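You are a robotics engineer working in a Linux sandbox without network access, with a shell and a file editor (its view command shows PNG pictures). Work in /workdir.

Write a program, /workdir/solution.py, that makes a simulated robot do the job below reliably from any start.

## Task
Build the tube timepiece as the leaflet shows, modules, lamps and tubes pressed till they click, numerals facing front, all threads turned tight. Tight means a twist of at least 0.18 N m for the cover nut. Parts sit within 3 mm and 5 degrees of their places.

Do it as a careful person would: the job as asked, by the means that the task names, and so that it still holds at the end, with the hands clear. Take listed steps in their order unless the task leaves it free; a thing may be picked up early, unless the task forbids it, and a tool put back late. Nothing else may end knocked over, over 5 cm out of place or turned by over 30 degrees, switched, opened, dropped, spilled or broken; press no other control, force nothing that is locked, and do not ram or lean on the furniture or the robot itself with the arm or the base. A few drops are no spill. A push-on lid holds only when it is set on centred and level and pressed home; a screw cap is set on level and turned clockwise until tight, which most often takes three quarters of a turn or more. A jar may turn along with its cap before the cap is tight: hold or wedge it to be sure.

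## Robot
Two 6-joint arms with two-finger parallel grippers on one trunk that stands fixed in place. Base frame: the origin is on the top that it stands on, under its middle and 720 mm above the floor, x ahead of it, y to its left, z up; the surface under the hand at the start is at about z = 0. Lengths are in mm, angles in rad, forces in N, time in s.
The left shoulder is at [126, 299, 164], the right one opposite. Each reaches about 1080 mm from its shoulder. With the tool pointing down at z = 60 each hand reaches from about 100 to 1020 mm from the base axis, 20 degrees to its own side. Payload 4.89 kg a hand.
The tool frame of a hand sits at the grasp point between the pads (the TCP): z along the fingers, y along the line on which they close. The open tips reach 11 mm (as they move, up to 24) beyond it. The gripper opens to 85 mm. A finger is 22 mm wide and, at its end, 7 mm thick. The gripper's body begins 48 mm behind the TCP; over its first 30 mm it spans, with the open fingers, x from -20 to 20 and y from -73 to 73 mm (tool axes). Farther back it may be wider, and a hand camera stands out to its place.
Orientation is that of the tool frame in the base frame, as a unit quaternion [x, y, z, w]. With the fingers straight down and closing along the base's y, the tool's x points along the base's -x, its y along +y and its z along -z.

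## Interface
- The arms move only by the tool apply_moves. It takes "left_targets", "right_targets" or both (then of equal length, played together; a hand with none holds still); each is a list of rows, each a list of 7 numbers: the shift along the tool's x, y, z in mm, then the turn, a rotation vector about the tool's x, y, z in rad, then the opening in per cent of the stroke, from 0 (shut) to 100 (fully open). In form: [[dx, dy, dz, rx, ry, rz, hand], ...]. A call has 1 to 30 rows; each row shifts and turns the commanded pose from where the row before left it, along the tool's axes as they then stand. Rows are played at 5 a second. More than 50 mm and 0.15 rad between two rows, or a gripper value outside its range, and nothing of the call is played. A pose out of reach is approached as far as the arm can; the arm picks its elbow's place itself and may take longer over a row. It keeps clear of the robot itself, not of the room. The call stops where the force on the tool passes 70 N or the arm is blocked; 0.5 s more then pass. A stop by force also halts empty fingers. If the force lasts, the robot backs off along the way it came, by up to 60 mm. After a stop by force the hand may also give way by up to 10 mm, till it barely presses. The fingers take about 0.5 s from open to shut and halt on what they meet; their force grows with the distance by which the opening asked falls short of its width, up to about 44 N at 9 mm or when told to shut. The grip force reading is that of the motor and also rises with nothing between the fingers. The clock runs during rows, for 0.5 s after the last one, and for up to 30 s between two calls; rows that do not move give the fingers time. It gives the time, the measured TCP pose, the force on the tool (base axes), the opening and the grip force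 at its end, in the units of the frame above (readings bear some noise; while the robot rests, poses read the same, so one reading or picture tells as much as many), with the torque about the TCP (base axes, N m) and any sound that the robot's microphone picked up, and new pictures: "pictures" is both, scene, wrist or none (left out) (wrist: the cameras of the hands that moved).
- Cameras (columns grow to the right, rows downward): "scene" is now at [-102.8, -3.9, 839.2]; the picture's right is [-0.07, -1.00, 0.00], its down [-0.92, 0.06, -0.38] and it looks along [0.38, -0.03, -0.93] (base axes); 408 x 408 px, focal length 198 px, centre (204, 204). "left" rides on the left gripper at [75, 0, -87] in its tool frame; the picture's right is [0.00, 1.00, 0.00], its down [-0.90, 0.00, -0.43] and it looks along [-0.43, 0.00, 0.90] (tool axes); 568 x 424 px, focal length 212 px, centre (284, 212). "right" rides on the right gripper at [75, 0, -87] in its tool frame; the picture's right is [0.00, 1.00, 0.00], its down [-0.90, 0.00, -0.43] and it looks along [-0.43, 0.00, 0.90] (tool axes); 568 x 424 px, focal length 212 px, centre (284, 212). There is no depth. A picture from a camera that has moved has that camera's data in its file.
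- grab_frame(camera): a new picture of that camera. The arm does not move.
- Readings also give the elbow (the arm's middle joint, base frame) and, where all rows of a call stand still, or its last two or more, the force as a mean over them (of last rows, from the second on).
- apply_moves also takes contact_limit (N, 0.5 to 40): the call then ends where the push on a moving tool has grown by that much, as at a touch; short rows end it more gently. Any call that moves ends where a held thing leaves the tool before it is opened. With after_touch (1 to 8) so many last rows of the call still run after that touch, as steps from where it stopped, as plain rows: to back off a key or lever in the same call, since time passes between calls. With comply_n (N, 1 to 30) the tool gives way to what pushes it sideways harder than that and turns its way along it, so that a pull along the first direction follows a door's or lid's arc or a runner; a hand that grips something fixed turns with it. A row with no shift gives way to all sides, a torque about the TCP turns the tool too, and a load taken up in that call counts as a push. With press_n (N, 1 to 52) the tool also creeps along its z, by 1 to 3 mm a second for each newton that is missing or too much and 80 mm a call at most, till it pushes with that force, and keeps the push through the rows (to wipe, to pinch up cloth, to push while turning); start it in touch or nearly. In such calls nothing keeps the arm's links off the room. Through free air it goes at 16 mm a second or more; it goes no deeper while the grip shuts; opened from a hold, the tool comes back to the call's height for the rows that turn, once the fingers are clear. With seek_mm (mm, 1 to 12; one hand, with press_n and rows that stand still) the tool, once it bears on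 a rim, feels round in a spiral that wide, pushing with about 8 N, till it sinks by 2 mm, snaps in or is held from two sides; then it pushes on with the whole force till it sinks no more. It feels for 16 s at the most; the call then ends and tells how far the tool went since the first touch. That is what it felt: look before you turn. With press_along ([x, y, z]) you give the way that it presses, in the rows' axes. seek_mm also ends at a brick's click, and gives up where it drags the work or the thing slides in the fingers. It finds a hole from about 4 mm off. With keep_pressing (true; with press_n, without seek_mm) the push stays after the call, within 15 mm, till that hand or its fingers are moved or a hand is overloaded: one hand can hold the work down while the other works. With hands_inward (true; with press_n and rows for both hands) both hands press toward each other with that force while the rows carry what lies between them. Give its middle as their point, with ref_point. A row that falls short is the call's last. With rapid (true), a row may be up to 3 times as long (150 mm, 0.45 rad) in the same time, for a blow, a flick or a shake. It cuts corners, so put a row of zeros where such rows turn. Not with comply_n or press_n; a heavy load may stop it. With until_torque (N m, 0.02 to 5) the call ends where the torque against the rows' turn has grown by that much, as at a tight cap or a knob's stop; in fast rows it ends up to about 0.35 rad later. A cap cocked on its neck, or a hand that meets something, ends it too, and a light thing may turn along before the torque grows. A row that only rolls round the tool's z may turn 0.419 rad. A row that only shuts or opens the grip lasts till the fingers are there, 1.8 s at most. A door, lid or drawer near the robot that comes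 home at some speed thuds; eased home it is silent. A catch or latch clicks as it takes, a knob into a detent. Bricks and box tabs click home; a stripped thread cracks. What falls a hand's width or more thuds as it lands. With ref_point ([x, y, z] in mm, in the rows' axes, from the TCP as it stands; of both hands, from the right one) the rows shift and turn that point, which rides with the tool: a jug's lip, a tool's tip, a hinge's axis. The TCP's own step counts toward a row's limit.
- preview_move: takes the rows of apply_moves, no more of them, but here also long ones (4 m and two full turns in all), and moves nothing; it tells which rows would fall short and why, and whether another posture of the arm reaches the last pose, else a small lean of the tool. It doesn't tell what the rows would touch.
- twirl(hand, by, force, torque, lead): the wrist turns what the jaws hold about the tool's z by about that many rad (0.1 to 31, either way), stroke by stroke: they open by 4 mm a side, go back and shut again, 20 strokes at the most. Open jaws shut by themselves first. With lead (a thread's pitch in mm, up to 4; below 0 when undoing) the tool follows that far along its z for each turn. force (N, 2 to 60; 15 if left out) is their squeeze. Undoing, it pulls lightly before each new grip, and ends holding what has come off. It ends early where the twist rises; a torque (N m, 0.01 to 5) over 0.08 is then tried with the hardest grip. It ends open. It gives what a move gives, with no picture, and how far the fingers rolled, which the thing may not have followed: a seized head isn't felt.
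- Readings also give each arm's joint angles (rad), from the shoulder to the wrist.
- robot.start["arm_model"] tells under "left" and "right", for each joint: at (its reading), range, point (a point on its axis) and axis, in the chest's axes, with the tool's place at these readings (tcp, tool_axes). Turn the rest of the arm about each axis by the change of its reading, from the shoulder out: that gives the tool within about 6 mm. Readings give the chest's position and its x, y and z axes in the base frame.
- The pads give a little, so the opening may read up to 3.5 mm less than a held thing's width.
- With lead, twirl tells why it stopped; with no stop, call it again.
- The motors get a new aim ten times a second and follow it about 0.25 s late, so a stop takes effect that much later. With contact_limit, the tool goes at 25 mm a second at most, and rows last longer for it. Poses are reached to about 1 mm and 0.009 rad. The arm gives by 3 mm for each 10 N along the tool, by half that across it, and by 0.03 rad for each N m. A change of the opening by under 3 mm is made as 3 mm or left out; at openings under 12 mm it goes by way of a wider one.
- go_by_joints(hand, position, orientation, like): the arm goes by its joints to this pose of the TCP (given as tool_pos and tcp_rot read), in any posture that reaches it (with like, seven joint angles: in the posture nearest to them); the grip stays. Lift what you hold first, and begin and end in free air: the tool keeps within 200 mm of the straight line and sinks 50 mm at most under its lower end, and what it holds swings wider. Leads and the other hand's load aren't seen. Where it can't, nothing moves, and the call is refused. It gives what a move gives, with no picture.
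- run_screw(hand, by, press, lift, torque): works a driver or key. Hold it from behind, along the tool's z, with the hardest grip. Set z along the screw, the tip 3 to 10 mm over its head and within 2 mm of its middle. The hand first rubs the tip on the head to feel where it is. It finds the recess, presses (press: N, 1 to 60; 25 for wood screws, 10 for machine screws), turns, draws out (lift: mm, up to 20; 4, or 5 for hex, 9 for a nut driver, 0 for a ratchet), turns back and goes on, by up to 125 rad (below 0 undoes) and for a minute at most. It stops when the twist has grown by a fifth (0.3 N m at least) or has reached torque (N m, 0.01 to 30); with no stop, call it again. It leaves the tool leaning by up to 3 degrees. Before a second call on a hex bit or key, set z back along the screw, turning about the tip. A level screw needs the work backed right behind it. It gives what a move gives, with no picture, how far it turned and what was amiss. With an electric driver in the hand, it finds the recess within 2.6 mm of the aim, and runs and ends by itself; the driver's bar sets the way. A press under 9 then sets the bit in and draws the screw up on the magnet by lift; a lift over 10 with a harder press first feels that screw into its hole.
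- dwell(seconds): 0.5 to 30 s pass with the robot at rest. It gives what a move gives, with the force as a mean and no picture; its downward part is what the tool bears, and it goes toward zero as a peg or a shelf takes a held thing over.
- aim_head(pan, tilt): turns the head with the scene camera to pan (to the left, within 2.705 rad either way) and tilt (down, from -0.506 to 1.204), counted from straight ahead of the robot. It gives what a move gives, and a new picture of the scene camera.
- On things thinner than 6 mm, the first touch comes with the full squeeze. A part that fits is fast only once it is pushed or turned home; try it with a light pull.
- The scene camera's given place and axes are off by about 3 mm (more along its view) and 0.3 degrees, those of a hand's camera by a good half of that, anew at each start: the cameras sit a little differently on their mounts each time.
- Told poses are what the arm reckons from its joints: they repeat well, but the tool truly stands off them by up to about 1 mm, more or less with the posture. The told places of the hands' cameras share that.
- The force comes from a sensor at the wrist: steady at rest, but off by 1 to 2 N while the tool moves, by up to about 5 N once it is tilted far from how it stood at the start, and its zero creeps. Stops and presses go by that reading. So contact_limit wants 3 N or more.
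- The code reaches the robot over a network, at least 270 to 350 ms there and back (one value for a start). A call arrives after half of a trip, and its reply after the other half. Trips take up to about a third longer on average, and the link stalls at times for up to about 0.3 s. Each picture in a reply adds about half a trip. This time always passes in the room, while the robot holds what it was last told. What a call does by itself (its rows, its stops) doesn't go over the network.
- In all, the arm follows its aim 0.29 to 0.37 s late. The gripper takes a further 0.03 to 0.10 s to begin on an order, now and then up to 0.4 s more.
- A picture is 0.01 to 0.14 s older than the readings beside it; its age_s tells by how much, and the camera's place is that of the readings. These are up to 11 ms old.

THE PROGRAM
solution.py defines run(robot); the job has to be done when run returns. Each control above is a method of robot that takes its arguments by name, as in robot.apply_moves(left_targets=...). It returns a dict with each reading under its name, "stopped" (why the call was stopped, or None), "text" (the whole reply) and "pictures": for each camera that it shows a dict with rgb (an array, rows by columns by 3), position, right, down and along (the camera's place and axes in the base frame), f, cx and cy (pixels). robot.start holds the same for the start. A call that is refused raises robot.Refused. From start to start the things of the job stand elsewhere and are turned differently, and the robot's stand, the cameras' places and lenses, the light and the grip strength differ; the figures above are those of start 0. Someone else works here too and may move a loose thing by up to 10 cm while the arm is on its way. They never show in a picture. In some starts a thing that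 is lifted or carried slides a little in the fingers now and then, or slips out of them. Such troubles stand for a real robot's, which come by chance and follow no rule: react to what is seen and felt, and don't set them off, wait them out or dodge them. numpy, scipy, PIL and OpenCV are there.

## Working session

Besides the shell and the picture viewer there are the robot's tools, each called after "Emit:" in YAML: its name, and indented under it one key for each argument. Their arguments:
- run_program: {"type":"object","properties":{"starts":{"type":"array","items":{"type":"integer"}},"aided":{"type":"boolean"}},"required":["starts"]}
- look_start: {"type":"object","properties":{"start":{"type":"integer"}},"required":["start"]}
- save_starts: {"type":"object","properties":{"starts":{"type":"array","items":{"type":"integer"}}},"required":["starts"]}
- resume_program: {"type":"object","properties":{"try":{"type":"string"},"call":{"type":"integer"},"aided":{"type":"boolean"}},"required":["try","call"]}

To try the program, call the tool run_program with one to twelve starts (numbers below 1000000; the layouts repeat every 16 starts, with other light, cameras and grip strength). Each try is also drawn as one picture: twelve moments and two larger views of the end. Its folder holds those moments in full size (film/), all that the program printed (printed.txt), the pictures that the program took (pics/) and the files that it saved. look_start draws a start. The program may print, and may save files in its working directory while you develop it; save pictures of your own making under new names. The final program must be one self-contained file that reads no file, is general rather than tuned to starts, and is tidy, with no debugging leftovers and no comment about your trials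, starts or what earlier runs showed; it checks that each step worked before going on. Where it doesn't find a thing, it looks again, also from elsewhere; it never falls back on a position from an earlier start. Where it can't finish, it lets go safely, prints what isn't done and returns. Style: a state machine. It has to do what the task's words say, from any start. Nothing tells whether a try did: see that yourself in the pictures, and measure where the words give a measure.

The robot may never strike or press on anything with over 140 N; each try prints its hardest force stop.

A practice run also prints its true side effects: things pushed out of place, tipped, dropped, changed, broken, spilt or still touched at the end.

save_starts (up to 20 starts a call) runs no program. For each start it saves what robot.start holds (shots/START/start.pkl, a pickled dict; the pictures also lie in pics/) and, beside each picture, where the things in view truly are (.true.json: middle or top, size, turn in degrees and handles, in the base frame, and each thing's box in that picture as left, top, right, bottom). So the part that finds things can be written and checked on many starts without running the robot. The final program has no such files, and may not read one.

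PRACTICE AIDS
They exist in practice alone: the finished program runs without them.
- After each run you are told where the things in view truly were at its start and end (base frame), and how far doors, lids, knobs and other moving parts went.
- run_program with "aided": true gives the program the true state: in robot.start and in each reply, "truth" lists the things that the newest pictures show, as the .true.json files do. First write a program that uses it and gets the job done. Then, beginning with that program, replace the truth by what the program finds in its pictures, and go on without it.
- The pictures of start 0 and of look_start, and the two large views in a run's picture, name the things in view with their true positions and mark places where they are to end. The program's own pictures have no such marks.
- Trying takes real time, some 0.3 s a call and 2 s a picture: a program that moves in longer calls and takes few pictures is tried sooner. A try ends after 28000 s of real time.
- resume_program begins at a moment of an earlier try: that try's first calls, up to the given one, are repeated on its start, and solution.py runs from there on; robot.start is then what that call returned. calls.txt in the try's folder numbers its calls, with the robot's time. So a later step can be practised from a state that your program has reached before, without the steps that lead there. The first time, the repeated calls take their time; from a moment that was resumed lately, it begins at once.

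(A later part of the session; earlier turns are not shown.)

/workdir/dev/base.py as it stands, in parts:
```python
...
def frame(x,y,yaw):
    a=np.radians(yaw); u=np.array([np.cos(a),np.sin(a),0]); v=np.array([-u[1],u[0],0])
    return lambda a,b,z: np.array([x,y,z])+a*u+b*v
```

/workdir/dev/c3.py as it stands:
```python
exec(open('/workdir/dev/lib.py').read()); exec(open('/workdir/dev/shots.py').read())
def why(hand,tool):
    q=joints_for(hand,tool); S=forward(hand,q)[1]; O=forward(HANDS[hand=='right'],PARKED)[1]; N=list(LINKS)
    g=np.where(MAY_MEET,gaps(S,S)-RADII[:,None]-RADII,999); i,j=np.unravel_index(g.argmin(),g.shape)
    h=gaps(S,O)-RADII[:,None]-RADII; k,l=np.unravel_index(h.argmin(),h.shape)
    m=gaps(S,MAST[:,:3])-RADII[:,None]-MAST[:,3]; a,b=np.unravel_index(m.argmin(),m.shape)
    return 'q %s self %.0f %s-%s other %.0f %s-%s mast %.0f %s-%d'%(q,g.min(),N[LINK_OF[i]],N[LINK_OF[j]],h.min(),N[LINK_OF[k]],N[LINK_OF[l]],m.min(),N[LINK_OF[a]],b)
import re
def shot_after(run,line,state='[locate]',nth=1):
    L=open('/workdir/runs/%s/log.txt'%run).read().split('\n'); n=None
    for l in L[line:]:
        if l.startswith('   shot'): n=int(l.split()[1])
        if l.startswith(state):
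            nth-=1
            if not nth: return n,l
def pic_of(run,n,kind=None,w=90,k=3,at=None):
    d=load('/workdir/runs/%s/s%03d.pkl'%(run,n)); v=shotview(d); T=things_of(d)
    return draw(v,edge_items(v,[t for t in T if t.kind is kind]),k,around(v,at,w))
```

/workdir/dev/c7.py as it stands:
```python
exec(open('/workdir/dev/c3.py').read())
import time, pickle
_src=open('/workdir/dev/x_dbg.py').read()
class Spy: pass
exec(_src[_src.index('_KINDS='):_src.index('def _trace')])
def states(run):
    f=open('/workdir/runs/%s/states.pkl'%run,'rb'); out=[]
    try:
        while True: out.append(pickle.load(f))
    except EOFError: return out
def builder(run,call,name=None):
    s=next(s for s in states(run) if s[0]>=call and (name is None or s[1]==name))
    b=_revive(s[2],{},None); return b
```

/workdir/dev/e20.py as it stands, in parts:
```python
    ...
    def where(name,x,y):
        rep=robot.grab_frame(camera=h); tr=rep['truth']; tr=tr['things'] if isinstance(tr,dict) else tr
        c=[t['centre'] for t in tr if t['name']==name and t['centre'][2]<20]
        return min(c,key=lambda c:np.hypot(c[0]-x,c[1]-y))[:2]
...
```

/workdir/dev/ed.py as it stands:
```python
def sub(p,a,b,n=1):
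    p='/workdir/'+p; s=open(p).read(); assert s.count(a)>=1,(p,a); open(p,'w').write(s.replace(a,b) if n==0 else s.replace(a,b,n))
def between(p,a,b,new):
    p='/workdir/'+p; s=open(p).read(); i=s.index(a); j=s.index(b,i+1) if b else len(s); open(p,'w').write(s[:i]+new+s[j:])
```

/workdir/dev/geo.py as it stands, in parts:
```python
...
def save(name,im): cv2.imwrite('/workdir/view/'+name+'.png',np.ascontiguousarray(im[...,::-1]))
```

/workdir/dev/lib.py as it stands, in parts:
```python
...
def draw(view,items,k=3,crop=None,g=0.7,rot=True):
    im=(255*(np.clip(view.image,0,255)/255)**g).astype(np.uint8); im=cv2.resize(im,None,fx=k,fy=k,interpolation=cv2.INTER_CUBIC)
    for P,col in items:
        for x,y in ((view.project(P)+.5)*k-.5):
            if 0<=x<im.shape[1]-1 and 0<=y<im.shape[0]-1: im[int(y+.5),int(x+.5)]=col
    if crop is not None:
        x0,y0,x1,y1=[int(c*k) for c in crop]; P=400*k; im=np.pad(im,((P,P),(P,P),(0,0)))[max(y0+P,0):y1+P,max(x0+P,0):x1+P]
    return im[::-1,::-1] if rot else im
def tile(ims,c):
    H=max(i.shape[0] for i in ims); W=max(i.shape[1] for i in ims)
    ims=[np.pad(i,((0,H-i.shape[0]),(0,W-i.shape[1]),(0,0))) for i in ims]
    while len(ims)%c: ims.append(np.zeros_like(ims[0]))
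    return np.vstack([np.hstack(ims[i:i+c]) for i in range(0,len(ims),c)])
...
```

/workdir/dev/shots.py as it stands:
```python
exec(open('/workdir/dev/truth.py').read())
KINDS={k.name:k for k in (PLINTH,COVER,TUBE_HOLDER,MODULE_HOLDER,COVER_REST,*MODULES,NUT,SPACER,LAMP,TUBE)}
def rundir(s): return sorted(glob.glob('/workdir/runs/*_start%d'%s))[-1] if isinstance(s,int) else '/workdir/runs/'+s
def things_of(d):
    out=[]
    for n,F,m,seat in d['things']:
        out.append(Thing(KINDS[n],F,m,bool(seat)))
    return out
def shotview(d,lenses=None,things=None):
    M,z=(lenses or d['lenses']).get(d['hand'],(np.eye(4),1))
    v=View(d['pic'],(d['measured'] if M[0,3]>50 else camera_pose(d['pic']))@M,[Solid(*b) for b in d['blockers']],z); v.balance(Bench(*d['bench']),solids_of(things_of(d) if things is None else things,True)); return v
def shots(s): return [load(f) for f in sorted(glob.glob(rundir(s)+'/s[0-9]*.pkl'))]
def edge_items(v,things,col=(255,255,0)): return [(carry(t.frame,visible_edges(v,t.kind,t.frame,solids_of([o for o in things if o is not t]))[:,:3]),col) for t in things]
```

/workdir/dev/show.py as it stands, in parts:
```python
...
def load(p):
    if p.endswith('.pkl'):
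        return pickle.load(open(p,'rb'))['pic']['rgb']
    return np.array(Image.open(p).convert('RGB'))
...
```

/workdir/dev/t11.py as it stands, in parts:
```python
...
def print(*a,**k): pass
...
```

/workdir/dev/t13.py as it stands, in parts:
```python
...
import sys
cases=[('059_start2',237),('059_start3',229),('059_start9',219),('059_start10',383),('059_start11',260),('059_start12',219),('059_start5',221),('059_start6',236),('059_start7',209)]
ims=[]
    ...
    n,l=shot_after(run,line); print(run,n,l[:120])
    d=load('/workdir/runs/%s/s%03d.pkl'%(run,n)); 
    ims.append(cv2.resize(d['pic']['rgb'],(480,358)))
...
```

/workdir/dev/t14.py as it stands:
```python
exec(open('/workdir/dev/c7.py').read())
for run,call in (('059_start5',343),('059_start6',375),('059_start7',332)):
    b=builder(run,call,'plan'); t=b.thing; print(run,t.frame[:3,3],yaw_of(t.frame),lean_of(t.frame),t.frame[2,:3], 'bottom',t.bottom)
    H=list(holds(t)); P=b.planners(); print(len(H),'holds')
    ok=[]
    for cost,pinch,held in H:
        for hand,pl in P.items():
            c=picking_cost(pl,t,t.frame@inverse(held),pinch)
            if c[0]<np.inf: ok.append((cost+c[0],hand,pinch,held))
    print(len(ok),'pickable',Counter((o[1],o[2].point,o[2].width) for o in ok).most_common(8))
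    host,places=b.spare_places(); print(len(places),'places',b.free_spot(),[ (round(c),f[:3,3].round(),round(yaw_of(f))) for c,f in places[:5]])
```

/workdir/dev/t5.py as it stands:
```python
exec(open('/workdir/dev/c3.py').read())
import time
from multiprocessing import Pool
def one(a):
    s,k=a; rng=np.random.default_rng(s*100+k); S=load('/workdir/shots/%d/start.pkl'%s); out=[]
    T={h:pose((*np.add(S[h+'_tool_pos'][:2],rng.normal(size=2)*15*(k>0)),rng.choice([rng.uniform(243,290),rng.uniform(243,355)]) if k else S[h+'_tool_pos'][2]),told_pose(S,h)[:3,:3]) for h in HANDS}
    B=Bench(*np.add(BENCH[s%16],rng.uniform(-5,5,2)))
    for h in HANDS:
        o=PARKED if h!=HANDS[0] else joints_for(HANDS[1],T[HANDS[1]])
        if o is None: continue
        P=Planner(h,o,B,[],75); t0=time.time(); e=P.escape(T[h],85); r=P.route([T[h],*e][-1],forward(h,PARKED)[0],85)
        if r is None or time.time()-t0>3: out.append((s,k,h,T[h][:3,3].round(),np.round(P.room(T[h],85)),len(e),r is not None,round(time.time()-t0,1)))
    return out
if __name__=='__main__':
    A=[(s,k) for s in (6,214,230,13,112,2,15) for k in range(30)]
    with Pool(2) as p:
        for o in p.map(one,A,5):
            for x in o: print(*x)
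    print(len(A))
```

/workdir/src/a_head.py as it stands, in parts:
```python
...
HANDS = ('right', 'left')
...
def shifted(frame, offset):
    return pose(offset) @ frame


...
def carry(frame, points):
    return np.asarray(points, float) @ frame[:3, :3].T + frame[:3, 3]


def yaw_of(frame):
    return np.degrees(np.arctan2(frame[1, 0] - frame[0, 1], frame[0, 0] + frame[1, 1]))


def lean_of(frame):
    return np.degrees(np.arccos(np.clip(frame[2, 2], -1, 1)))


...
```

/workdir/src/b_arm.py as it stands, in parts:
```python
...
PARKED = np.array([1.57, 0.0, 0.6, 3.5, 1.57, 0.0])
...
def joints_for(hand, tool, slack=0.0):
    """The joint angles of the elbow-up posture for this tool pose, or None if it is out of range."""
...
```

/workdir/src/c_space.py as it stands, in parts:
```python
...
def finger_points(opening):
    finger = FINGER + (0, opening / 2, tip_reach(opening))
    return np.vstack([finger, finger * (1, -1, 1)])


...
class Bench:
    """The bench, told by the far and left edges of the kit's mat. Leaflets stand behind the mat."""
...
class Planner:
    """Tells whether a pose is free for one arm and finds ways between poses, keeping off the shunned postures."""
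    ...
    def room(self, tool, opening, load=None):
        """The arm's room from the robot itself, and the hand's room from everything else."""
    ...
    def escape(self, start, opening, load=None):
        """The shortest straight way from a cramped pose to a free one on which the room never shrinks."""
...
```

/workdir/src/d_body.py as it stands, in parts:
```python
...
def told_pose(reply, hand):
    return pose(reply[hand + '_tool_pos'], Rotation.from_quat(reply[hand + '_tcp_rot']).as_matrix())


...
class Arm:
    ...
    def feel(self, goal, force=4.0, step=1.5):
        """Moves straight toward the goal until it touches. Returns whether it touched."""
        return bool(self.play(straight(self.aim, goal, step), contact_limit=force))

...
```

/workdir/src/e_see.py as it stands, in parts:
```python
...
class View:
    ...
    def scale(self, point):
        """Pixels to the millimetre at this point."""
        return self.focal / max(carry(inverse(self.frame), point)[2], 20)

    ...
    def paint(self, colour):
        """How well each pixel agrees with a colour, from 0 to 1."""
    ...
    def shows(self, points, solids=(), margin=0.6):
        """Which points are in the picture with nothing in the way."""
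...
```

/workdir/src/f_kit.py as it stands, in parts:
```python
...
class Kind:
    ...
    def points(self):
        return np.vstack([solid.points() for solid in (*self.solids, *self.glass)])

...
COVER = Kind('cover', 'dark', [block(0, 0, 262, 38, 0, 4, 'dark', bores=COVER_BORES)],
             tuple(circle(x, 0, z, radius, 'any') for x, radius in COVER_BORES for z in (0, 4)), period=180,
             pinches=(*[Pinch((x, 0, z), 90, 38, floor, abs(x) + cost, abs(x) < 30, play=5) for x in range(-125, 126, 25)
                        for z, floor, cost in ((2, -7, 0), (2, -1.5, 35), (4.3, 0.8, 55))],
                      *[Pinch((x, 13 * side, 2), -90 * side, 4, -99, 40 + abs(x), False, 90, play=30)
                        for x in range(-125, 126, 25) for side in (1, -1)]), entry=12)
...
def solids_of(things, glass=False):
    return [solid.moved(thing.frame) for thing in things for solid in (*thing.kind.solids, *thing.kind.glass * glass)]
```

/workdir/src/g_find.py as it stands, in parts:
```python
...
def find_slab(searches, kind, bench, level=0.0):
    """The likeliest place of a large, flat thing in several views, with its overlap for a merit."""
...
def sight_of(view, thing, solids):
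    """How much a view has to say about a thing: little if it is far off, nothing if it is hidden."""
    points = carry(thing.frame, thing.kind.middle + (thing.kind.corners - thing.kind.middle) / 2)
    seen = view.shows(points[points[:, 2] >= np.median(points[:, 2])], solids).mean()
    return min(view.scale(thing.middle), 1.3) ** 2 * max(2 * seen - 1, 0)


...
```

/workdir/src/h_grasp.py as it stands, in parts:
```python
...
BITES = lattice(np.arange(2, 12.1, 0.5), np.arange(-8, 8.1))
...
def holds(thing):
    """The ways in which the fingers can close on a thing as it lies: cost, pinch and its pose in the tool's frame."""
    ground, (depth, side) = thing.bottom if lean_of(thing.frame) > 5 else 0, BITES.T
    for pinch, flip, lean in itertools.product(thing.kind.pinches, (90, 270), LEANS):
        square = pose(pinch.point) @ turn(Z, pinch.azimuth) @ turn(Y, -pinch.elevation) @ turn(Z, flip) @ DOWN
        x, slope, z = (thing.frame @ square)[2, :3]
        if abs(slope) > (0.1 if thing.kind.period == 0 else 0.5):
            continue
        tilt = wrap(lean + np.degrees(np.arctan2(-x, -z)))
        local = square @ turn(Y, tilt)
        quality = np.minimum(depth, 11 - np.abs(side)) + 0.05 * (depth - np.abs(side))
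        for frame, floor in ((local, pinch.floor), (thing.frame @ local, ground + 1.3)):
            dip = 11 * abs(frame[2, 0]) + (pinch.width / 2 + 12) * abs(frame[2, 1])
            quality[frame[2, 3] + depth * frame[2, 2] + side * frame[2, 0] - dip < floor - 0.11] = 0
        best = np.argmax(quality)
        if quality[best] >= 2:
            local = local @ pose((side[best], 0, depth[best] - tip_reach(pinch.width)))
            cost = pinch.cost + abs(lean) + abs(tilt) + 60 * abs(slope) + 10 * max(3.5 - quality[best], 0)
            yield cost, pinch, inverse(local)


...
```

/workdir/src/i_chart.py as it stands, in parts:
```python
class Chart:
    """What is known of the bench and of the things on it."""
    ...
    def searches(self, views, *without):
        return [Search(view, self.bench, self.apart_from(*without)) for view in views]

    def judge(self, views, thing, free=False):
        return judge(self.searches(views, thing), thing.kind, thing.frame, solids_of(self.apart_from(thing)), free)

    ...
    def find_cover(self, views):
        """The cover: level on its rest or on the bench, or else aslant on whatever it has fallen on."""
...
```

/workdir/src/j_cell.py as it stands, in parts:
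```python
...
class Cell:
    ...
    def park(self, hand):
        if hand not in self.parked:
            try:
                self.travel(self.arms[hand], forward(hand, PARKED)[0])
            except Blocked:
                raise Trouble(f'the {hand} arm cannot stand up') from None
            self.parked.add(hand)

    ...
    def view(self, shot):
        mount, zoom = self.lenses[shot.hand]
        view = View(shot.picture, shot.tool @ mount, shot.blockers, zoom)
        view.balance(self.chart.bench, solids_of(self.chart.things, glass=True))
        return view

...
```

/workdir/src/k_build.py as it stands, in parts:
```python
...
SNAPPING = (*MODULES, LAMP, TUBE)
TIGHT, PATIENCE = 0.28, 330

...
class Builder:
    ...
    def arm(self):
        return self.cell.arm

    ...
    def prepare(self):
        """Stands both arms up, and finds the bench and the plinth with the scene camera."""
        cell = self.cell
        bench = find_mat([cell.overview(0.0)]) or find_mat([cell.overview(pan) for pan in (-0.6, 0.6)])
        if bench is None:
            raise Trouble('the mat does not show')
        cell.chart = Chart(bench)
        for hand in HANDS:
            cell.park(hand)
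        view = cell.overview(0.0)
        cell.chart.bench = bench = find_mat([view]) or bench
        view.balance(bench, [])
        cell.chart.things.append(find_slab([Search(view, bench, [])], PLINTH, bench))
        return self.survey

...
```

```bash
cd /workdir; cat > dev/t15.py <<'E'
exec(open('/workdir/dev/c3.py').read())
def behind(B,points):
    x,y,z=points.T; lean=5+0.5*np.maximum(z,0); bl=np.abs(y-B.left+520)>170
    return np.maximum(B.far+np.where(bl,np.minimum(lean,40),lean)-x,z-275).min()
rows=[]
for s in sorted(map(int,os.listdir('/workdir/shots'))):
    S=load('/workdir/shots/%d/start.pkl'%s); B=Bench(*BENCH[s%16]); T={h:told_pose(S,h) for h in HANDS}
    for h in HANDS:
        o=PARKED if h!=HANDS[0] else joints_for(HANDS[1],T[HANDS[1]])
        P=Planner(h,o,B,[],75); e=P.escape(T[h],85)
        if e:
            b=[behind(B,carry(t,finger_points(85))) for t in [T[h],*e]]
            rows.append((s%16,s,h[0],(T[h][:3,3]-(B.far,B.left,0)).round().astype(int).tolist(),'room %.0f'%P.room(T[h],85)[1],(e[-1]-T[h])[:3,3].astype(int).tolist(),'behind %.0f min %.0f'%(b[0],min(b))))
for r in sorted(rows): print(*r)
E
python3 dev/t15.py
```

```text
0 0 r [28, -387, 265] room 1 [0, 0, 40] behind 1 min 1
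0 112 l [22, 31, 255] room 6 [-40, 0, 40] behind 6 min 6
1 1 l [137, 111, 264] room -78 [-160, -80, 40] behind -22 min -22
1 209 l [77, 61, 352] room -21 [-40, -40, 40] behind 66 min 66
1 225 r [112, -536, 266] room 9 [0, 0, 40] behind 9 min 9
3 3 l [-277, 157, 252] room -0 [0, -40, 40] behind 298 min 298
4 212 l [102, 20, 260] room -36 [-40, -40, 80] behind -26 min -26
4 228 l [161, 51, 312] room -48 [-80, -80, 40] behind 26 min 26
5 5 l [197, -153, 274] room -22 [0, 0, 40] behind -12 min -12
5 213 r [96, -642, 295] room 9 [0, 0, 40] behind 9 min 9
5 229 r [100, -628, 257] room 9 [0, 0, 40] behind 17 min 17
6 6 l [-82, 310, 362] room -154 [-80, -240, 40] behind 111 min 111
6 214 l [-83, 313, 384] room -157 [-80, -240, 40] behind 111 min 111
6 230 l [17, -19, 265] room 12 [-40, 0, 40] behind 12 min 12
8 8 l [82, 68, 295] room -21 [-40, -40, 40] behind 9 min 9
8 200 l [106, 8, 286] room -18 [-80, 0, 40] behind -0 min -0
8 216 l [46, 58, 279] room -17 [-40, -40, 40] behind -7 min -7
8 232 r [174, -479, 292] room -4 [0, 0, 40] behind 6 min 6
9 9 l [94, -114, 264] room -32 [0, 0, 80] behind -22 min -22
9 201 l [142, -36, 251] room -45 [0, 0, 79] behind -35 min -35
9 201 r [191, -619, 268] room -28 [0, 0, 80] behind -18 min -18
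9 217 l [106, -88, 302] room 6 [0, 0, 40] behind 15 min 15
9 217 r [97, -634, 264] room -2 [0, 0, 40] behind -2 min -2
9 233 l [99, -121, 285] room -11 [0, 0, 40] behind -1 min -1
9 233 r [166, -634, 289] room -7 [0, 0, 40] behind 3 min 3
10 218 r [85, -908, 260] room -36 [0, 0, 80] behind -26 min -26
11 11 l [-30, 65, 307] room -3 [0, -40, 40] behind 59 min 59
11 203 r [31, -396, 272] room -1 [0, 0, 40] behind -1 min -1
11 235 l [-7, 76, 316] room -15 [0, -40, 40] behind 36 min 36
12 12 r [113, -376, 249] room -47 [0, -40, 40] behind -37 min -37
12 220 l [-2, 81, 324] room -20 [0, -40, 40] behind 38 min 38
12 236 l [26, 64, 259] room -2 [-40, -40, 40] behind 3 min 3
13 13 l [-15, 62, 352] room -0 [0, -40, 40] behind 66 min 66
13 221 r [121, -499, 258] room -4 [0, 0, 40] behind -4 min -4
14 14 l [-12, 81, 256] room -19 [0, -40, 40] behind 34 min 34
14 206 l [52, 40, 290] room -6 [-40, 0, 40] behind 4 min 4
15 15 l [164, 29, 299] room -39 [0, -80, 40] behind 13 min 13
15 207 l [86, 17, 257] room -39 [-80, 0, 40] behind -29 min -29
15 223 l [50, -23, 288] room -7 [-40, 0, 40] behind 2 min 2
15 239 l [179, -7, 286] room -15 [-40, -40, 40] behind 0 min 0
```

```bash
cd /workdir; cp -r src bak/c14; python3 - <<'E'
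exec(open('/workdir/dev/ed.py').read())
sub('src/k_build.py','''        for hand in HANDS:
            cell.park(hand)
        view''','''        for arm in cell.arms.values():
            if arm.aim[2, 3] < OVER_WALL:
                arm.feel(shifted(arm.aim, (OVER_WALL + 1 - arm.aim[2, 3]) * Z), 10, 5)
        for hand in HANDS:
            cell.park(hand)
        view''')
sub('src/k_build.py','TIGHT, PATIENCE = 0.28, 330','TIGHT, PATIENCE, OVER_WALL = 0.28, 330, 335')
sub('src/h_grasp.py','''    ground, (depth, side) = thing.bottom if lean_of(thing.frame) > 5 else 0, BITES.T
''','''    ground, (depth, side) = thing.bottom if lean_of(thing.frame) > 5 and thing.bottom < 8 else 0, BITES.T
''')
E
sed -i 's/P=Planner(h,o,B,\[\],75); e=P.escape/T[h]=shifted(T[h],max(336-T[h][2,3],0)*Z); P=Planner(h,o,B,[],75); e=P.escape/' dev/t15.py; python3 dev/t15.py; sed -i 's/rng.choice(\[rng.uniform(243,290),rng.uniform(243,355)\]) if k else S\[h+._tool_pos.\]\[2\]/rng.choice([336,336,rng.uniform(336,390)])/' dev/t5.py; sed -i 's/for s in (6,214,230,13,112,2,15) for k in range(30)/for s in (6,214,230,13,112,2,15,1,209,228,8,207,3,201) for k in range(12)/' dev/t5.py; time python3 dev/t5.py; python3 dev/t14.py
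```

```text
1 1 l [137, 111, 336] room -78 [-120, -120, 40] behind 50 min 50
1 209 l [77, 61, 352] room -21 [-40, -40, 40] behind 66 min 66
3 3 l [-277, 157, 336] room -0 [0, -40, 40] behind 298 min 298
4 212 l [102, 20, 336] room -18 [-40, -40, 40] behind 50 min 50
4 228 l [161, 51, 336] room -48 [-80, -80, 40] behind 50 min 50
6 6 l [-82, 310, 362] room -154 [-80, -240, 40] behind 111 min 111
6 214 l [-83, 313, 384] room -157 [-80, -240, 40] behind 111 min 111
8 8 l [82, 68, 336] room -21 [-40, -40, 40] behind 50 min 50
8 200 l [106, 8, 336] room -18 [-80, 0, 40] behind 50 min 50
8 216 l [46, 58, 336] room 3 [-40, -40, 40] behind 50 min 50
11 11 l [-30, 65, 336] room -3 [0, -40, 40] behind 59 min 59
11 235 l [-7, 76, 336] room -15 [0, -40, 40] behind 50 min 50
12 220 l [-2, 81, 336] room -20 [0, -40, 40] behind 50 min 50
12 236 l [26, 64, 336] room -2 [0, -40, 40] behind 50 min 50
13 13 l [-15, 62, 352] room -0 [0, -40, 40] behind 66 min 66
14 14 l [-12, 81, 336] room -19 [0, -40, 40] behind 50 min 50
14 206 l [52, 40, 336] room 10 [-40, 0, 40] behind 50 min 50
15 15 l [164, 29, 336] room -39 [0, -80, 40] behind 50 min 50
15 207 l [86, 17, 336] room -22 [-80, 0, 40] behind 50 min 50
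15 223 l [50, -23, 336] room 8 [-40, 0, 40] behind 50 min 50
15 239 l [179, -7, 336] room -15 [-40, -40, 40] behind 50 min 50
6 2 left [312. 779. 336.] [  54. -148.] 9 True 3.2
214 2 left [288. 777. 336.] [  54. -143.] 9 True 3.2
168
059_start5 [ 161.86 -128.01   42.05] 9.401474076700659 19.566825616713995 [-0.    0.33  0.94] bottom 35.10924870516408
770 holds
119 pickable [(('left', (125, 0, 2), 38), 42), (('right', (125, 0, 2), 38), 18), (('left', (125, 0, 4.3), 38), 16), (('right', (125, 0, 4.3), 38), 11), (('left', (-75, 0, 4.3), 38), 6), (('left', (100, 0, 2), 38), 6), (('left', (100, 0, 4.3), 38), 6), (('left', (75, 0, 4.3), 38), 4)]
8 places [295.  11.   0.] [(0, array([400.,  20.,  12.]), 90), (0, array([400.,  20.,  12.]), -90), (87, array([295.,  11.,   0.]), 120), (87, array([295.,  11.,   0.]), -60), (111, array([295.,  11.,   4.]), 120)]
059_start6 [204.11  51.7   42.02] 36.14033699581511 16.80592390144855 [ 0.   -0.29  0.96] bottom 36.31572216718936
726 holds
646 pickable [(('left', (100, 0, 2), 38), 39), (('right', (-100, 0, 2), 38), 37), (('left', (-100, 0, 2), 38), 37), (('right', (100, 0, 2), 38), 37), (('right', (125, 0, 2), 38), 37), (('left', (125, 0, 2), 38), 37), (('right', (-75, 0, 2), 38), 34), (('left', (-75, 0, 2), 38), 34)]
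2 places [ 265. -120.    0.] [(0, array([330.,  37.,  12.]), 85), (0, array([330.,  37.,  12.]), -95)]
059_start7 [225.65  31.08  41.78] 40.004047074762255 16.29716947931261 [0.   0.28 0.96] bottom 36.256407330419684
726 holds
674 pickable [(('left', (-125, 0, 2), 38), 49), (('left', (-100, 0, 2), 38), 49), (('left', (-75, 0, 2), 38), 49), (('left', (-50, 0, 2), 38), 45), (('left', (75, 0, 2), 38), 38), (('left', (100, 0, 2), 38), 35), (('left', (125, 0, 2), 38), 32), (('right', (-50, 0, 2), 38), 25)]
20 places [ 250. -177.    0.] [(0, array([397.,  58.,  12.]), 90), (0, array([397.,  58.,  12.]), -90), (36, array([ 250., -177.,    0.]), 30), (96, array([ 250., -177.,    0.]), 60), (30, array([ 250., -177.,    0.]), 120)]
real	0m52.569s
user	1m43.464s
sys	0m0.225s
```

```bash
cd /workdir; sed -n 219,240p runs/059_start12/log.txt | cut -c1-150; python3 - <<'E'
exec(open('/workdir/dev/c7.py').read())
ims=[]
for run,n in (('059_start12',56),('059_start2',53),('059_start2',54),('059_start2',55),('059_start2',56),('059_start2',58)):
    d=load('/workdir/runs/%s/s%03d.pkl'%(run,n)); v=shotview(d); T=things_of(d)
    ims.append(cv2.resize(draw(v,edge_items(v,[t for t in T if t.kind is COVER]),2,g=0.6),(568,424),interpolation=cv2.INTER_AREA))
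save('a',tile(ims,3))
E
```

```text
bring: DROP cover at [184.  36. 103.]
[recover] t 630.1 call 316 cpu 0.0 
   shot 52 right t 634.6 [148.   9. 146.] yaw -90 lean 0
      UNCHARTED cover [([224.0, 54.0, 2.0], -83.0, 0)]
      host 0.80 [-0.18 -0.01 -0.04] -0.0 afresh
[review] t 634.6 call 320 cpu 0.9 
   shot 53 right t 640.2 [165.  51. 184.] yaw -90 lean 0
      cover 0.83 [224.  54.   2.] y97 t0
[search] t 640.2 call 324 cpu 1.9 
   shot 54 right t 648.4 [221.  55.  66.] yaw -15 lean 1
   shot 55 right t 658.1 [227.  52.  66.] yaw 150 lean 1
      cover 0.77 [223.  53.   2.] y97 t0
      again 0.77
[locate] t 658.1 call 332 cpu 2.6 cover [223.39  53.4    0.  ] y97 t0 m0.77
[plan] t 658.1 call 332 cpu 0.2 right seat 5 cost 12 lean 0/0 open 51
[plan_detour] t 658.1 call 332 cpu 2.7 right seat None cost 190 lean 0/0 open 51
   shot 56 right t 669.5 [208. 177.  79.] yaw 97 lean 0
      hover 0.0 [0. 0. 0.] 0.0
fetch: the cover is not as it was
[recover] t 674.4 call 339 cpu 0.0 
   shot 57 right t 679.4 [147.   9. 145.] yaw 120 lean 0
      host 0.81 [ 0.2   0.14 -0.28] -0.1 afresh
```

View /workdir/view/a.png

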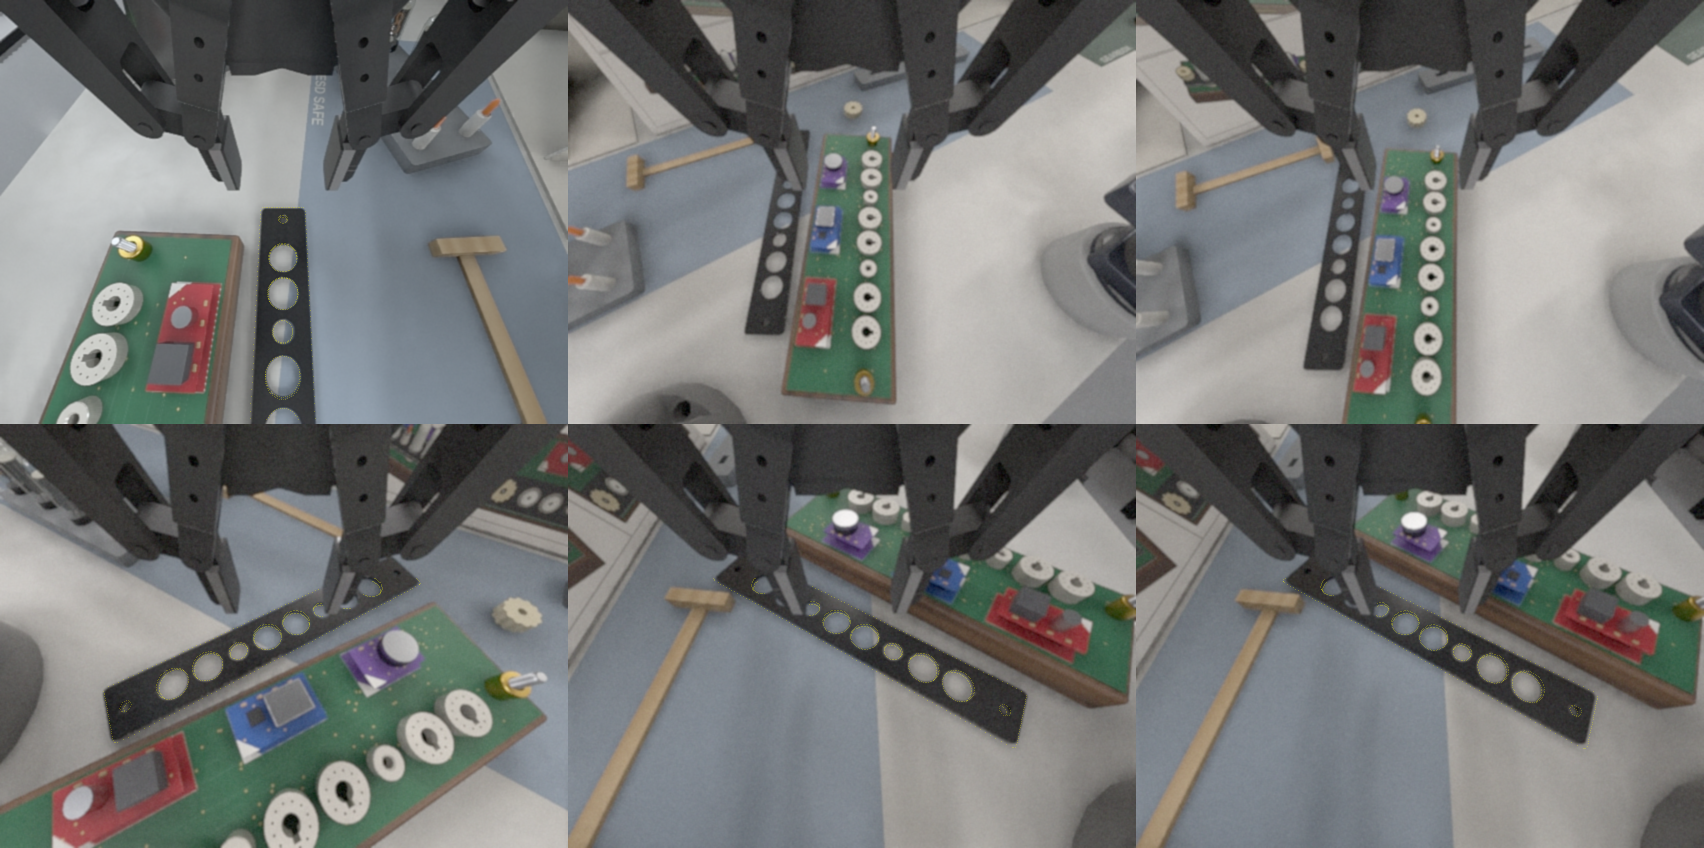

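```bash
cd /workdir; cat > dev/t16.py <<'E'
exec(open('/workdir/dev/c7.py').read())
from multiprocessing import Pool
import builtins
def cases(prefix):
    out=[]
    for run in sorted(glob.glob('/workdir/runs/%s_*'%prefix)):
        L=open(run+'/log.txt').read().split('\n'); shots=[]; n=0; dropped=False
        for l in L:
            if l.startswith('   shot'): shots.append(int(l.split()[1]))
            if 'DROP cover' in l: n=0; dropped=True
            if l.startswith('[locate]') and ' cover ' in l and dropped and n<4: out.append((run,tuple(shots[-2:]))); n+=1
            if l.startswith('[search]') and dropped and n<3: out.append((run,tuple(shots[-1:]))); n+=1
    return out
def one(a):
    run,ns=a; ds=[load(run+'/s%03d.pkl'%n) for n in ns]
    T=[t for t in ds[-1]['truth'] or [] if t['name']=='clock cover']
    if not T: return None
    T=T[0]; c=Chart(Bench(*ds[0]['bench'])); c.things=[t for t in things_of(ds[0]) if t.kind is not COVER]; t0=time.time()
    r=c.find_cover([shotview(d) for d in ds]); dt=time.time()-t0
    if not r: return (run[14:],ns,'NONE',T['centre'],T['tilt'],round(dt)),99
    r=r[0]; e=r.middle-T['centre']; err=max(np.abs(e[:2]).max(),abs(e[2])/1.5,abs(lean_of(r.frame)-T['tilt'])/1.5)
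    return (run[14:],ns,'m%.2f'%r.merit,e.round(1),'t%.0f/%s'%(lean_of(r.frame),T['tilt']),'z',T['centre'][2],round(dt)),err
if __name__=='__main__':
    print=builtins.print
    A=[a for p in sys.argv[1:] for a in cases(p)]
    with Pool(2) as p: R=[r for r in p.map(one,A,2) if r]
    for r,e in R:
        if e>2.2: print('>>',*r)
    print('>>',len(R),'bad',sum(e>2.2 for r,e in R),'pairs bad',sum(e>2.2 and len(r[1])>1 for r,e in R),'flat z off',sum(r[2]!='NONE' and r[6]==2 and abs(r[3][2])>0.3 for r,e in R))
E
time python3 dev/t16.py 059 | grep '>>'
```

```text
>> 059_start1 (63,) m0.80 [-3.3  2.1  0. ] t0/0 z 2.0 2
>> 059_start1 (64, 65) m0.81 [-3.6  2.1 -1. ] t0/0 z 2.0 11
>> 059_start10 (111, 112) NONE [302.0, 316.0, 27.0] 12 11
>> 059_start2 (55, 56) NONE [238.0, 245.0, 2.0] 0 11
>> 059_start2 (58, 59) m0.59 [2.4 1.7 5.3] t6/0 z 2.0 8
>> 059_start3 (50,) m0.65 [ 1.5 -0.2 -3.9] t14/15 z 31.0 8
>> 059_start6 (55, 56) m0.60 [-3.6  2.8 -2.6] t10/12 z 31.0 7
>> 059_start7 (46,) m0.75 [ 0.2  1.8 -7. ] t0/3 z 9.0 2
>> 059_start7 (47, 48) m0.65 [ 0.9  2.5 -7. ] t0/3 z 9.0 4
>> 059_start7 (54, 55) NONE [251.0, -176.0, 19.0] 90 2
>> 059_start7 (92, 93) NONE [251.0, -176.0, 19.0] 90 2
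>> 059_start8 (52, 53) NONE [257.0, 28.0, 24.0] 10 21
>> 059_start8 (56,) m0.59 [1.2 0.5 4. ] t2/15 z 30.0 6
>> 059_start8 (57, 58) m0.57 [-4.  -3.4 -2.4] t8/15 z 30.0 9
>> 059_start8 (62, 63) NONE [208.0, 40.0, 30.0] 15 14
>> 059_start8 (67, 68) NONE [190.0, 38.0, 31.0] 23 11
>> 059_start8 (75, 76) NONE [196.0, 37.0, 28.0] 20 10
>> 059_start9 (47,) m0.56 [ 9.7 48.1 -0.7] t2/0 z 2.0 7
>> 84 bad 18 pairs bad 13 flat z off 11
real	5m40.489s
user	9m42.510s
sys	0m59.577s
```

```bash
cd /workdir; sed -n 1,135p src/e_see.py
```

```text
# ---------------------------------------------------------------- measuring with pictures

@dataclass
class Paint:
    """A colour as bands of hue, saturation and brightness, and the way it differs from its surroundings."""
    hue: tuple = (-999, 999)
    saturation: tuple = (-1, 9)
    brightness: tuple = (-9, 9)
    tint: tuple = (0, 0, 0)


LIGHTER, DARKER = (0.3, 0.5, 0.2), (-0.3, -0.5, -0.2)
PAINTS = {
    'any': Paint(),
    'white': Paint(saturation=(-1, 0.11), brightness=(-0.55, 9), tint=LIGHTER),
    'grey': Paint(saturation=(-1, 0.115), brightness=(-1.25, -0.2)),
    'mica': Paint(saturation=(-1, 0.13), brightness=(-0.9, 9)),
    'metal': Paint(saturation=(-1, 0.13), brightness=(-1.4, 9)),
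    'dark': Paint(saturation=(-1, 0.3), brightness=(-9, -1.15)),
    'black': Paint(brightness=(-9, -1.0), tint=DARKER),
    'red': Paint((-16, 25), (0.3, 9), tint=(0.7, -0.7, -0.5)),
    'purple': Paint((48, 88), (0.28, 9), tint=(0.3, -1.1, 0.6)),
    'blue': Paint((104, 142), (0.38, 9), tint=(-0.9, -0.2, 0.8)),
    'green': Paint((-172, -135), (0.35, 9), tint=(-0.9, 0.9, -0.2)),
    'orange': Paint((-50, -18), (0.26, 9), (-1.1, 9), (0.9, -0.2, -0.8)),
    'brass': Paint((-92, -54), (0.24, 9), tint=(0.7, 0.3, -1.1)),
    'wood': Paint((-70, 15), (0.08, 0.6)),
    'cream': Paint((-100, -55), (0.1, 0.25), (-0.6, 9), (1.0, 0.5, -1.2))}
MAT_TONE, BENCH_TONE = np.array([-0.12, 0.12, -0.3]), np.array([-0.01, -0.01, 0.13])


def tones(image):
    """Red against green, blue against green, and brightness, all as logarithms."""
    red, green, blue = np.moveaxis(np.log(image + 6), -1, 0)
    return np.stack([red - green, blue - green, (red + green + blue) / 3], axis=-1)


def within(values, band, softness):
    return np.clip(np.minimum(values - band[0], band[1] - values) / softness + 0.5, 0, 1)


def camera_pose(picture):
    left, _, right = np.linalg.svd(np.column_stack([picture['right'], picture['down'], picture['along']]))
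    return pose(picture['position'], left @ right)


def outline(points, tangents, outward, colour):
    """Edge samples, one to a row: place, direction, the way out, and how the inside differs in colour."""
    return np.hstack(np.broadcast_arrays(points, tangents, outward, np.array(PAINTS[colour].tint, float)))


def moved_edges(edges, frame):
    return np.hstack([carry(frame, edges[:, :3]), edges[:, 3:6] @ frame[:3, :3].T,
                      edges[:, 6:9] @ frame[:3, :3].T, edges[:, 9:]])


def segment(start, end, outward, colour):
    start, end = np.array(start, float), np.array(end, float)
    length = np.linalg.norm(end - start)
    count = int(length / (1.2 + length / 120))
    shares = (np.arange(count)[:, None] + 1) / (count + 1)
    return outline(start + shares * (end - start), (end - start) / length, outward, colour)


def circle(x, y, z, radius, colour, middle=0.0, span=180.0):
    count = int(np.radians(2 * span) * radius / 1.2)
    angles = np.radians(middle + span * (2 * np.arange(count) + 1 - count) / max(count, 1))
    out = np.column_stack([np.cos(angles), np.sin(angles), 0 * angles])
    return outline((x, y, z) + radius * out, np.cross(Z, out), out, colour)


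def silhouette(solid, eye):
    """The edges along which a solid stands out against what is behind it."""
    eye, half, edges = carry(inverse(solid.frame), eye), np.array(solid.half), [np.zeros((0, 12))]
    if solid.radius:
        bearing = np.degrees(np.arctan2(eye[1], eye[0]))
        span = np.degrees(np.arccos(min(solid.radius / (np.hypot(*eye[:2]) + 1e-9), 1)))
        for z in (half[2], -half[2]):
            arc = (bearing + 180, 180 - span) if eye[2] * np.sign(z) > half[2] else (bearing, span)
            edges.append(circle(0, 0, z, solid.radius, solid.colour, *arc))
        for angle in np.radians([bearing + span, bearing - span] if span else []):
            out = np.array([np.cos(angle), np.sin(angle), 0])
            edges.append(segment(solid.radius * out - half * Z, solid.radius * out + half * Z, out, solid.colour))
    else:
        for (a, b, along), (i, j) in itertools.product([(X, Y, Z), (Y, Z, X), (Z, X, Y)], lattice((1, -1), (1, -1))):
            if (eye @ a * i > half @ a) != (eye @ b * j > half @ b):
                middle, out = half * (i * a + j * b), i * a + j * b
                edges.append(segment(middle - half * along, middle + half * along, out, solid.colour))
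    return moved_edges(np.vstack(edges), solid.frame)


def fill(image, pixels, value):
    hull = cv2.convexHull(np.round(16 * np.clip(pixels, -3e4, 3e4)).astype(np.int32))
    cv2.fillConvexPoly(image, hull, value, shift=4)


def hand_solids(gap):
    """The gripper in the tool's frame, a little too large, for telling what it hides."""
    tip, solids = tip_reach(gap), [block(0, 0, 42, 110, -110, -58), block(0, 0, 30, 90, -60, -49)]
    for side in (1, -1):
        for length, width, bottom, top in ((23, 8, tip - 14, tip + 0.5), (23, 15, tip - 39, tip - 10),
                                           (32, 30, -70, tip - 40)):
            solids.append(block(0, side * (gap + width - 0.6) / 2, length, width, bottom, top))
    return solids


def rod(start, end, radius):
    axis = (end - start) / np.linalg.norm(end - start)
    frame = pose((start + end) / 2, Rotation.align_vectors([axis], [Z])[0].as_matrix())
    return Solid(frame, (radius, radius, np.linalg.norm(end - start) / 2 + radius), radius)


def robot_solids(joints, looking=None):
    """The mast and both arms, but for the hand whose camera is looking."""
    solids = [cylinder(0, 0, 48, 0, 60), block(-30, 0, 160, 60, 60, 100), rod(MAST[3, :3], MAST[-6, :3], 32)]
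    for hand in HANDS:
        spheres = forward(hand, joints[hand])[1]
        solids.append(cylinder(*spheres[0, :2], 77, 0, 50))
        for link in range(1, list(LINKS).index('gripper') if hand == looking else len(LINKS)):
            solids.append(rod(*spheres[LINK_OF == link][[0, -1]], RADII[LINK_OF == link][0] + 6))
    return solids


class View:
    """A picture with the pose of its camera and the parts of the robot that stand in its way."""

    def __init__(self, picture, frame, blockers=(), zoom=1.0):
        self.image = cv2.GaussianBlur(picture['rgb'].astype(np.float32), (0, 0), 0.55)
        self.focal, self.centre = zoom * picture['f'], np.array([picture['cx'], picture['cy']]) - 0.5
        self.frame, self.blockers = frame, list(blockers)
        self.clear = ~self.covered(self.blockers)
        self.tones, self.paints = tones(cv2.GaussianBlur(self.image, (0, 0), 0.5)), {}
```

```bash
cd /workdir; cat > dev/t17.py <<'E'
exec(open('/workdir/dev/c7.py').read())
ims=[]
for run,ns in (('059_start2',(55,56)),('059_start8',(52,53)),('059_start8',(67,68)),('059_start10',(111,112))):
    ds=[load('/workdir/runs/%s/s%03d.pkl'%(run,n)) for n in ns]; c=Chart(Bench(*ds[0]['bench'])); c.things=[t for t in things_of(ds[0]) if t.kind is not COVER]
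    V=[shotview(d) for d in ds]; S=c.searches(V); T=[t for t in ds[-1]['truth'] if t['name']=='clock cover'][0]; print(run,T['centre'],T['yaw'],T['tilt'])
    for lv in (0,12,24,40):
        s=find_slab(S,COVER,c.bench,lv); j=judge(S,COVER,s.frame,solids_of(c.things)); print('  ',lv,s.frame[:3,3],'%.0f %.2f -> %.2f'%(yaw_of(s.frame),s.merit,j.merit),j.frame[:3,3])
    for v,s in zip(V,S):
        im=(255*(np.clip(v.image,0,255)/255)**.6); e=v.paint('dark')*(1-s.explained)*v.clear
        im[...,0]=np.maximum(im[...,0],255*e); im[~v.clear]*=.4; ims.append(cv2.resize(im.astype(np.uint8),(400,298)))
save('a',tile(ims,4))
E
python3 dev/t17.py
```

```text
059_start2 [238.0, 245.0, 2.0] -31.0 0
   0 [237. 246.   0.] 150 0.77 -> 0.00 [237. 246.   0.]
   12 [243. 237.  12.] 150 0.59 -> 0.42 [243.24 237.18  12.  ]
   24 [258. 246.  24.] 150 0.50 -> 0.35 [257.5  246.04  24.  ]
   40 [384. 165.  40.] 144 0.23 -> 0.00 [384. 165.  40.]
059_start8 [257.0, 28.0, 24.0] -22.0 10
   0 [261.  29.   0.] 156 0.62 -> 0.37 [261.32  28.69  -0.  ]
   12 [234.  32.  12.] 162 0.69 -> 0.00 [234.  32.  12.]
   24 [240.  35.  24.] 162 0.67 -> 0.41 [239.38  35.    24.  ]
   40 [234.  44.  40.] 162 0.55 -> 0.33 [233.8   43.72  40.  ]
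059_start8 [190.0, 38.0, 31.0] 77.0 23
   0 [183.  44.   0.] 72 0.64 -> 0.00 [183.  44.   0.]
   12 [189.  47.  12.] 75 0.63 -> 0.00 [189.  47.  12.]
   24 [189.  41.  24.] 75 0.64 -> 0.31 [188.52  37.63  24.  ]
   40 [189.  29.  40.] 75 0.57 -> 0.27 [188.98  29.03  40.  ]
059_start10 [302.0, 316.0, 27.0] -127.0 12
   0 [300. 318.   0.] 51 0.73 -> 0.00 [300. 318.   0.]
   12 [297. 315.  12.] 51 0.79 -> 0.00 [297. 315.  12.]
   24 [294. 303.  24.] 57 0.58 -> 0.00 [294. 303.  24.]
   40 [294. 303.  40.] 51 0.66 -> 0.36 [294.18 303.21  40.  ]
```

View /workdir/view/a.png

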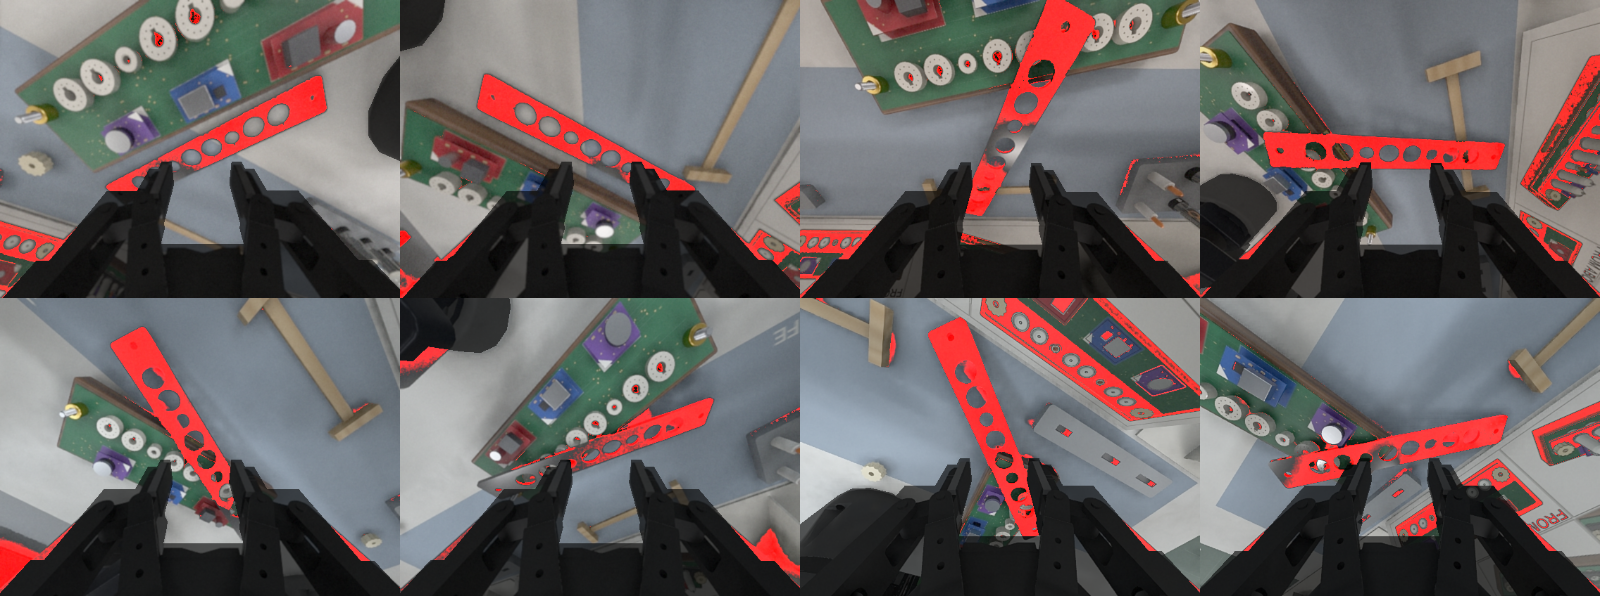

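```bash
cd /workdir; python3 - <<'E'
exec(open('/workdir/dev/ed.py').read())
between('src/g_find.py','def sight_of(','def judge(','''def sight_of(view, thing, solids):
    """How much a view has to say about a thing: little if it is far off, nothing if it is hidden."""
    kind, nearness = thing.kind, min(view.scale(thing.middle), 1.3) ** 2
    if kind is COVER:
        return nearness * view.shows(carry(thing.frame, kind.points), solids).mean() ** 2
    points = carry(thing.frame, (kind.middle + kind.corners) / 2)
    return nearness * max(2 * view.shows(points[points[:, 2] >= np.median(points[:, 2])], solids).mean() - 1, 0)


''')
E
grep -n "def judge" -B3 -A2 src/g_find.py | head; time python3 dev/t16.py 059 | grep '>>'
```

```text
191-    return nearness * max(2 * view.shows(points[points[:, 2] >= np.median(points[:, 2])], solids).mean() - 1, 0)
192-
193-
194:def judge(searches, kind, frame, solids, free=False):
195-    """Refines a rough pose in the views that show it best, and gives it a merit by its colours and edges."""
196-    weights = np.array([sight_of(search.view, Thing(kind, frame), solids) for search in searches])
>> 059_start1 (44,) m0.64 [  4.9   3.1 -12. ] t0/11 z 26.0 2
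>> 059_start1 (63,) m0.80 [-3.3  2.1  0. ] t0/0 z 2.0 3
>> 059_start1 (64, 65) m0.73 [-3.5  1.9  0. ] t0/0 z 2.0 4
>> 059_start10 (110,) m0.70 [ -1.5   1.1 -13. ] t0/12 z 27.0 2
>> 059_start10 (116, 117) NONE [206.0, 252.0, 43.0] 12 18
>> 059_start3 (50,) m0.65 [ 1.5 -0.2 -3.9] t14/15 z 31.0 13
>> 059_start4 (52, 53) NONE [249.0, -4.0, 32.0] 13 24
>> 059_start5 (54, 55) m0.70 [-61.9  -0.5 -43. ] t0/18 z 45.0 1
>> 059_start7 (46,) m0.75 [ 0.2  1.8 -7. ] t0/3 z 9.0 2
>> 059_start7 (54, 55) NONE [251.0, -176.0, 19.0] 90 21
>> 059_start7 (92, 93) m0.69 [-51.9 232.4 -17. ] t0/90 z 19.0 2
>> 059_start8 (52, 53) NONE [257.0, 28.0, 24.0] 10 25
>> 059_start8 (56,) m0.87 [ 0.4  1.4 -3.5] t15/15 z 30.0 12
>> 059_start8 (61,) m0.81 [ 0.8  1.7 -3.7] t14/15 z 30.0 12
>> 059_start8 (75, 76) NONE [196.0, 37.0, 28.0] 20 21
>> 059_start9 (47,) m0.76 [14.8 73.6  0. ] t0/0 z 2.0 2
>> 059_start9 (60, 61) m0.78 [  77.  -238.2   34.2] t99/0 z 2.0 25
>> 84 bad 17 pairs bad 9 flat z off 3
real	8m33.727s
user	14m42.601s
sys	1m19.438s
```

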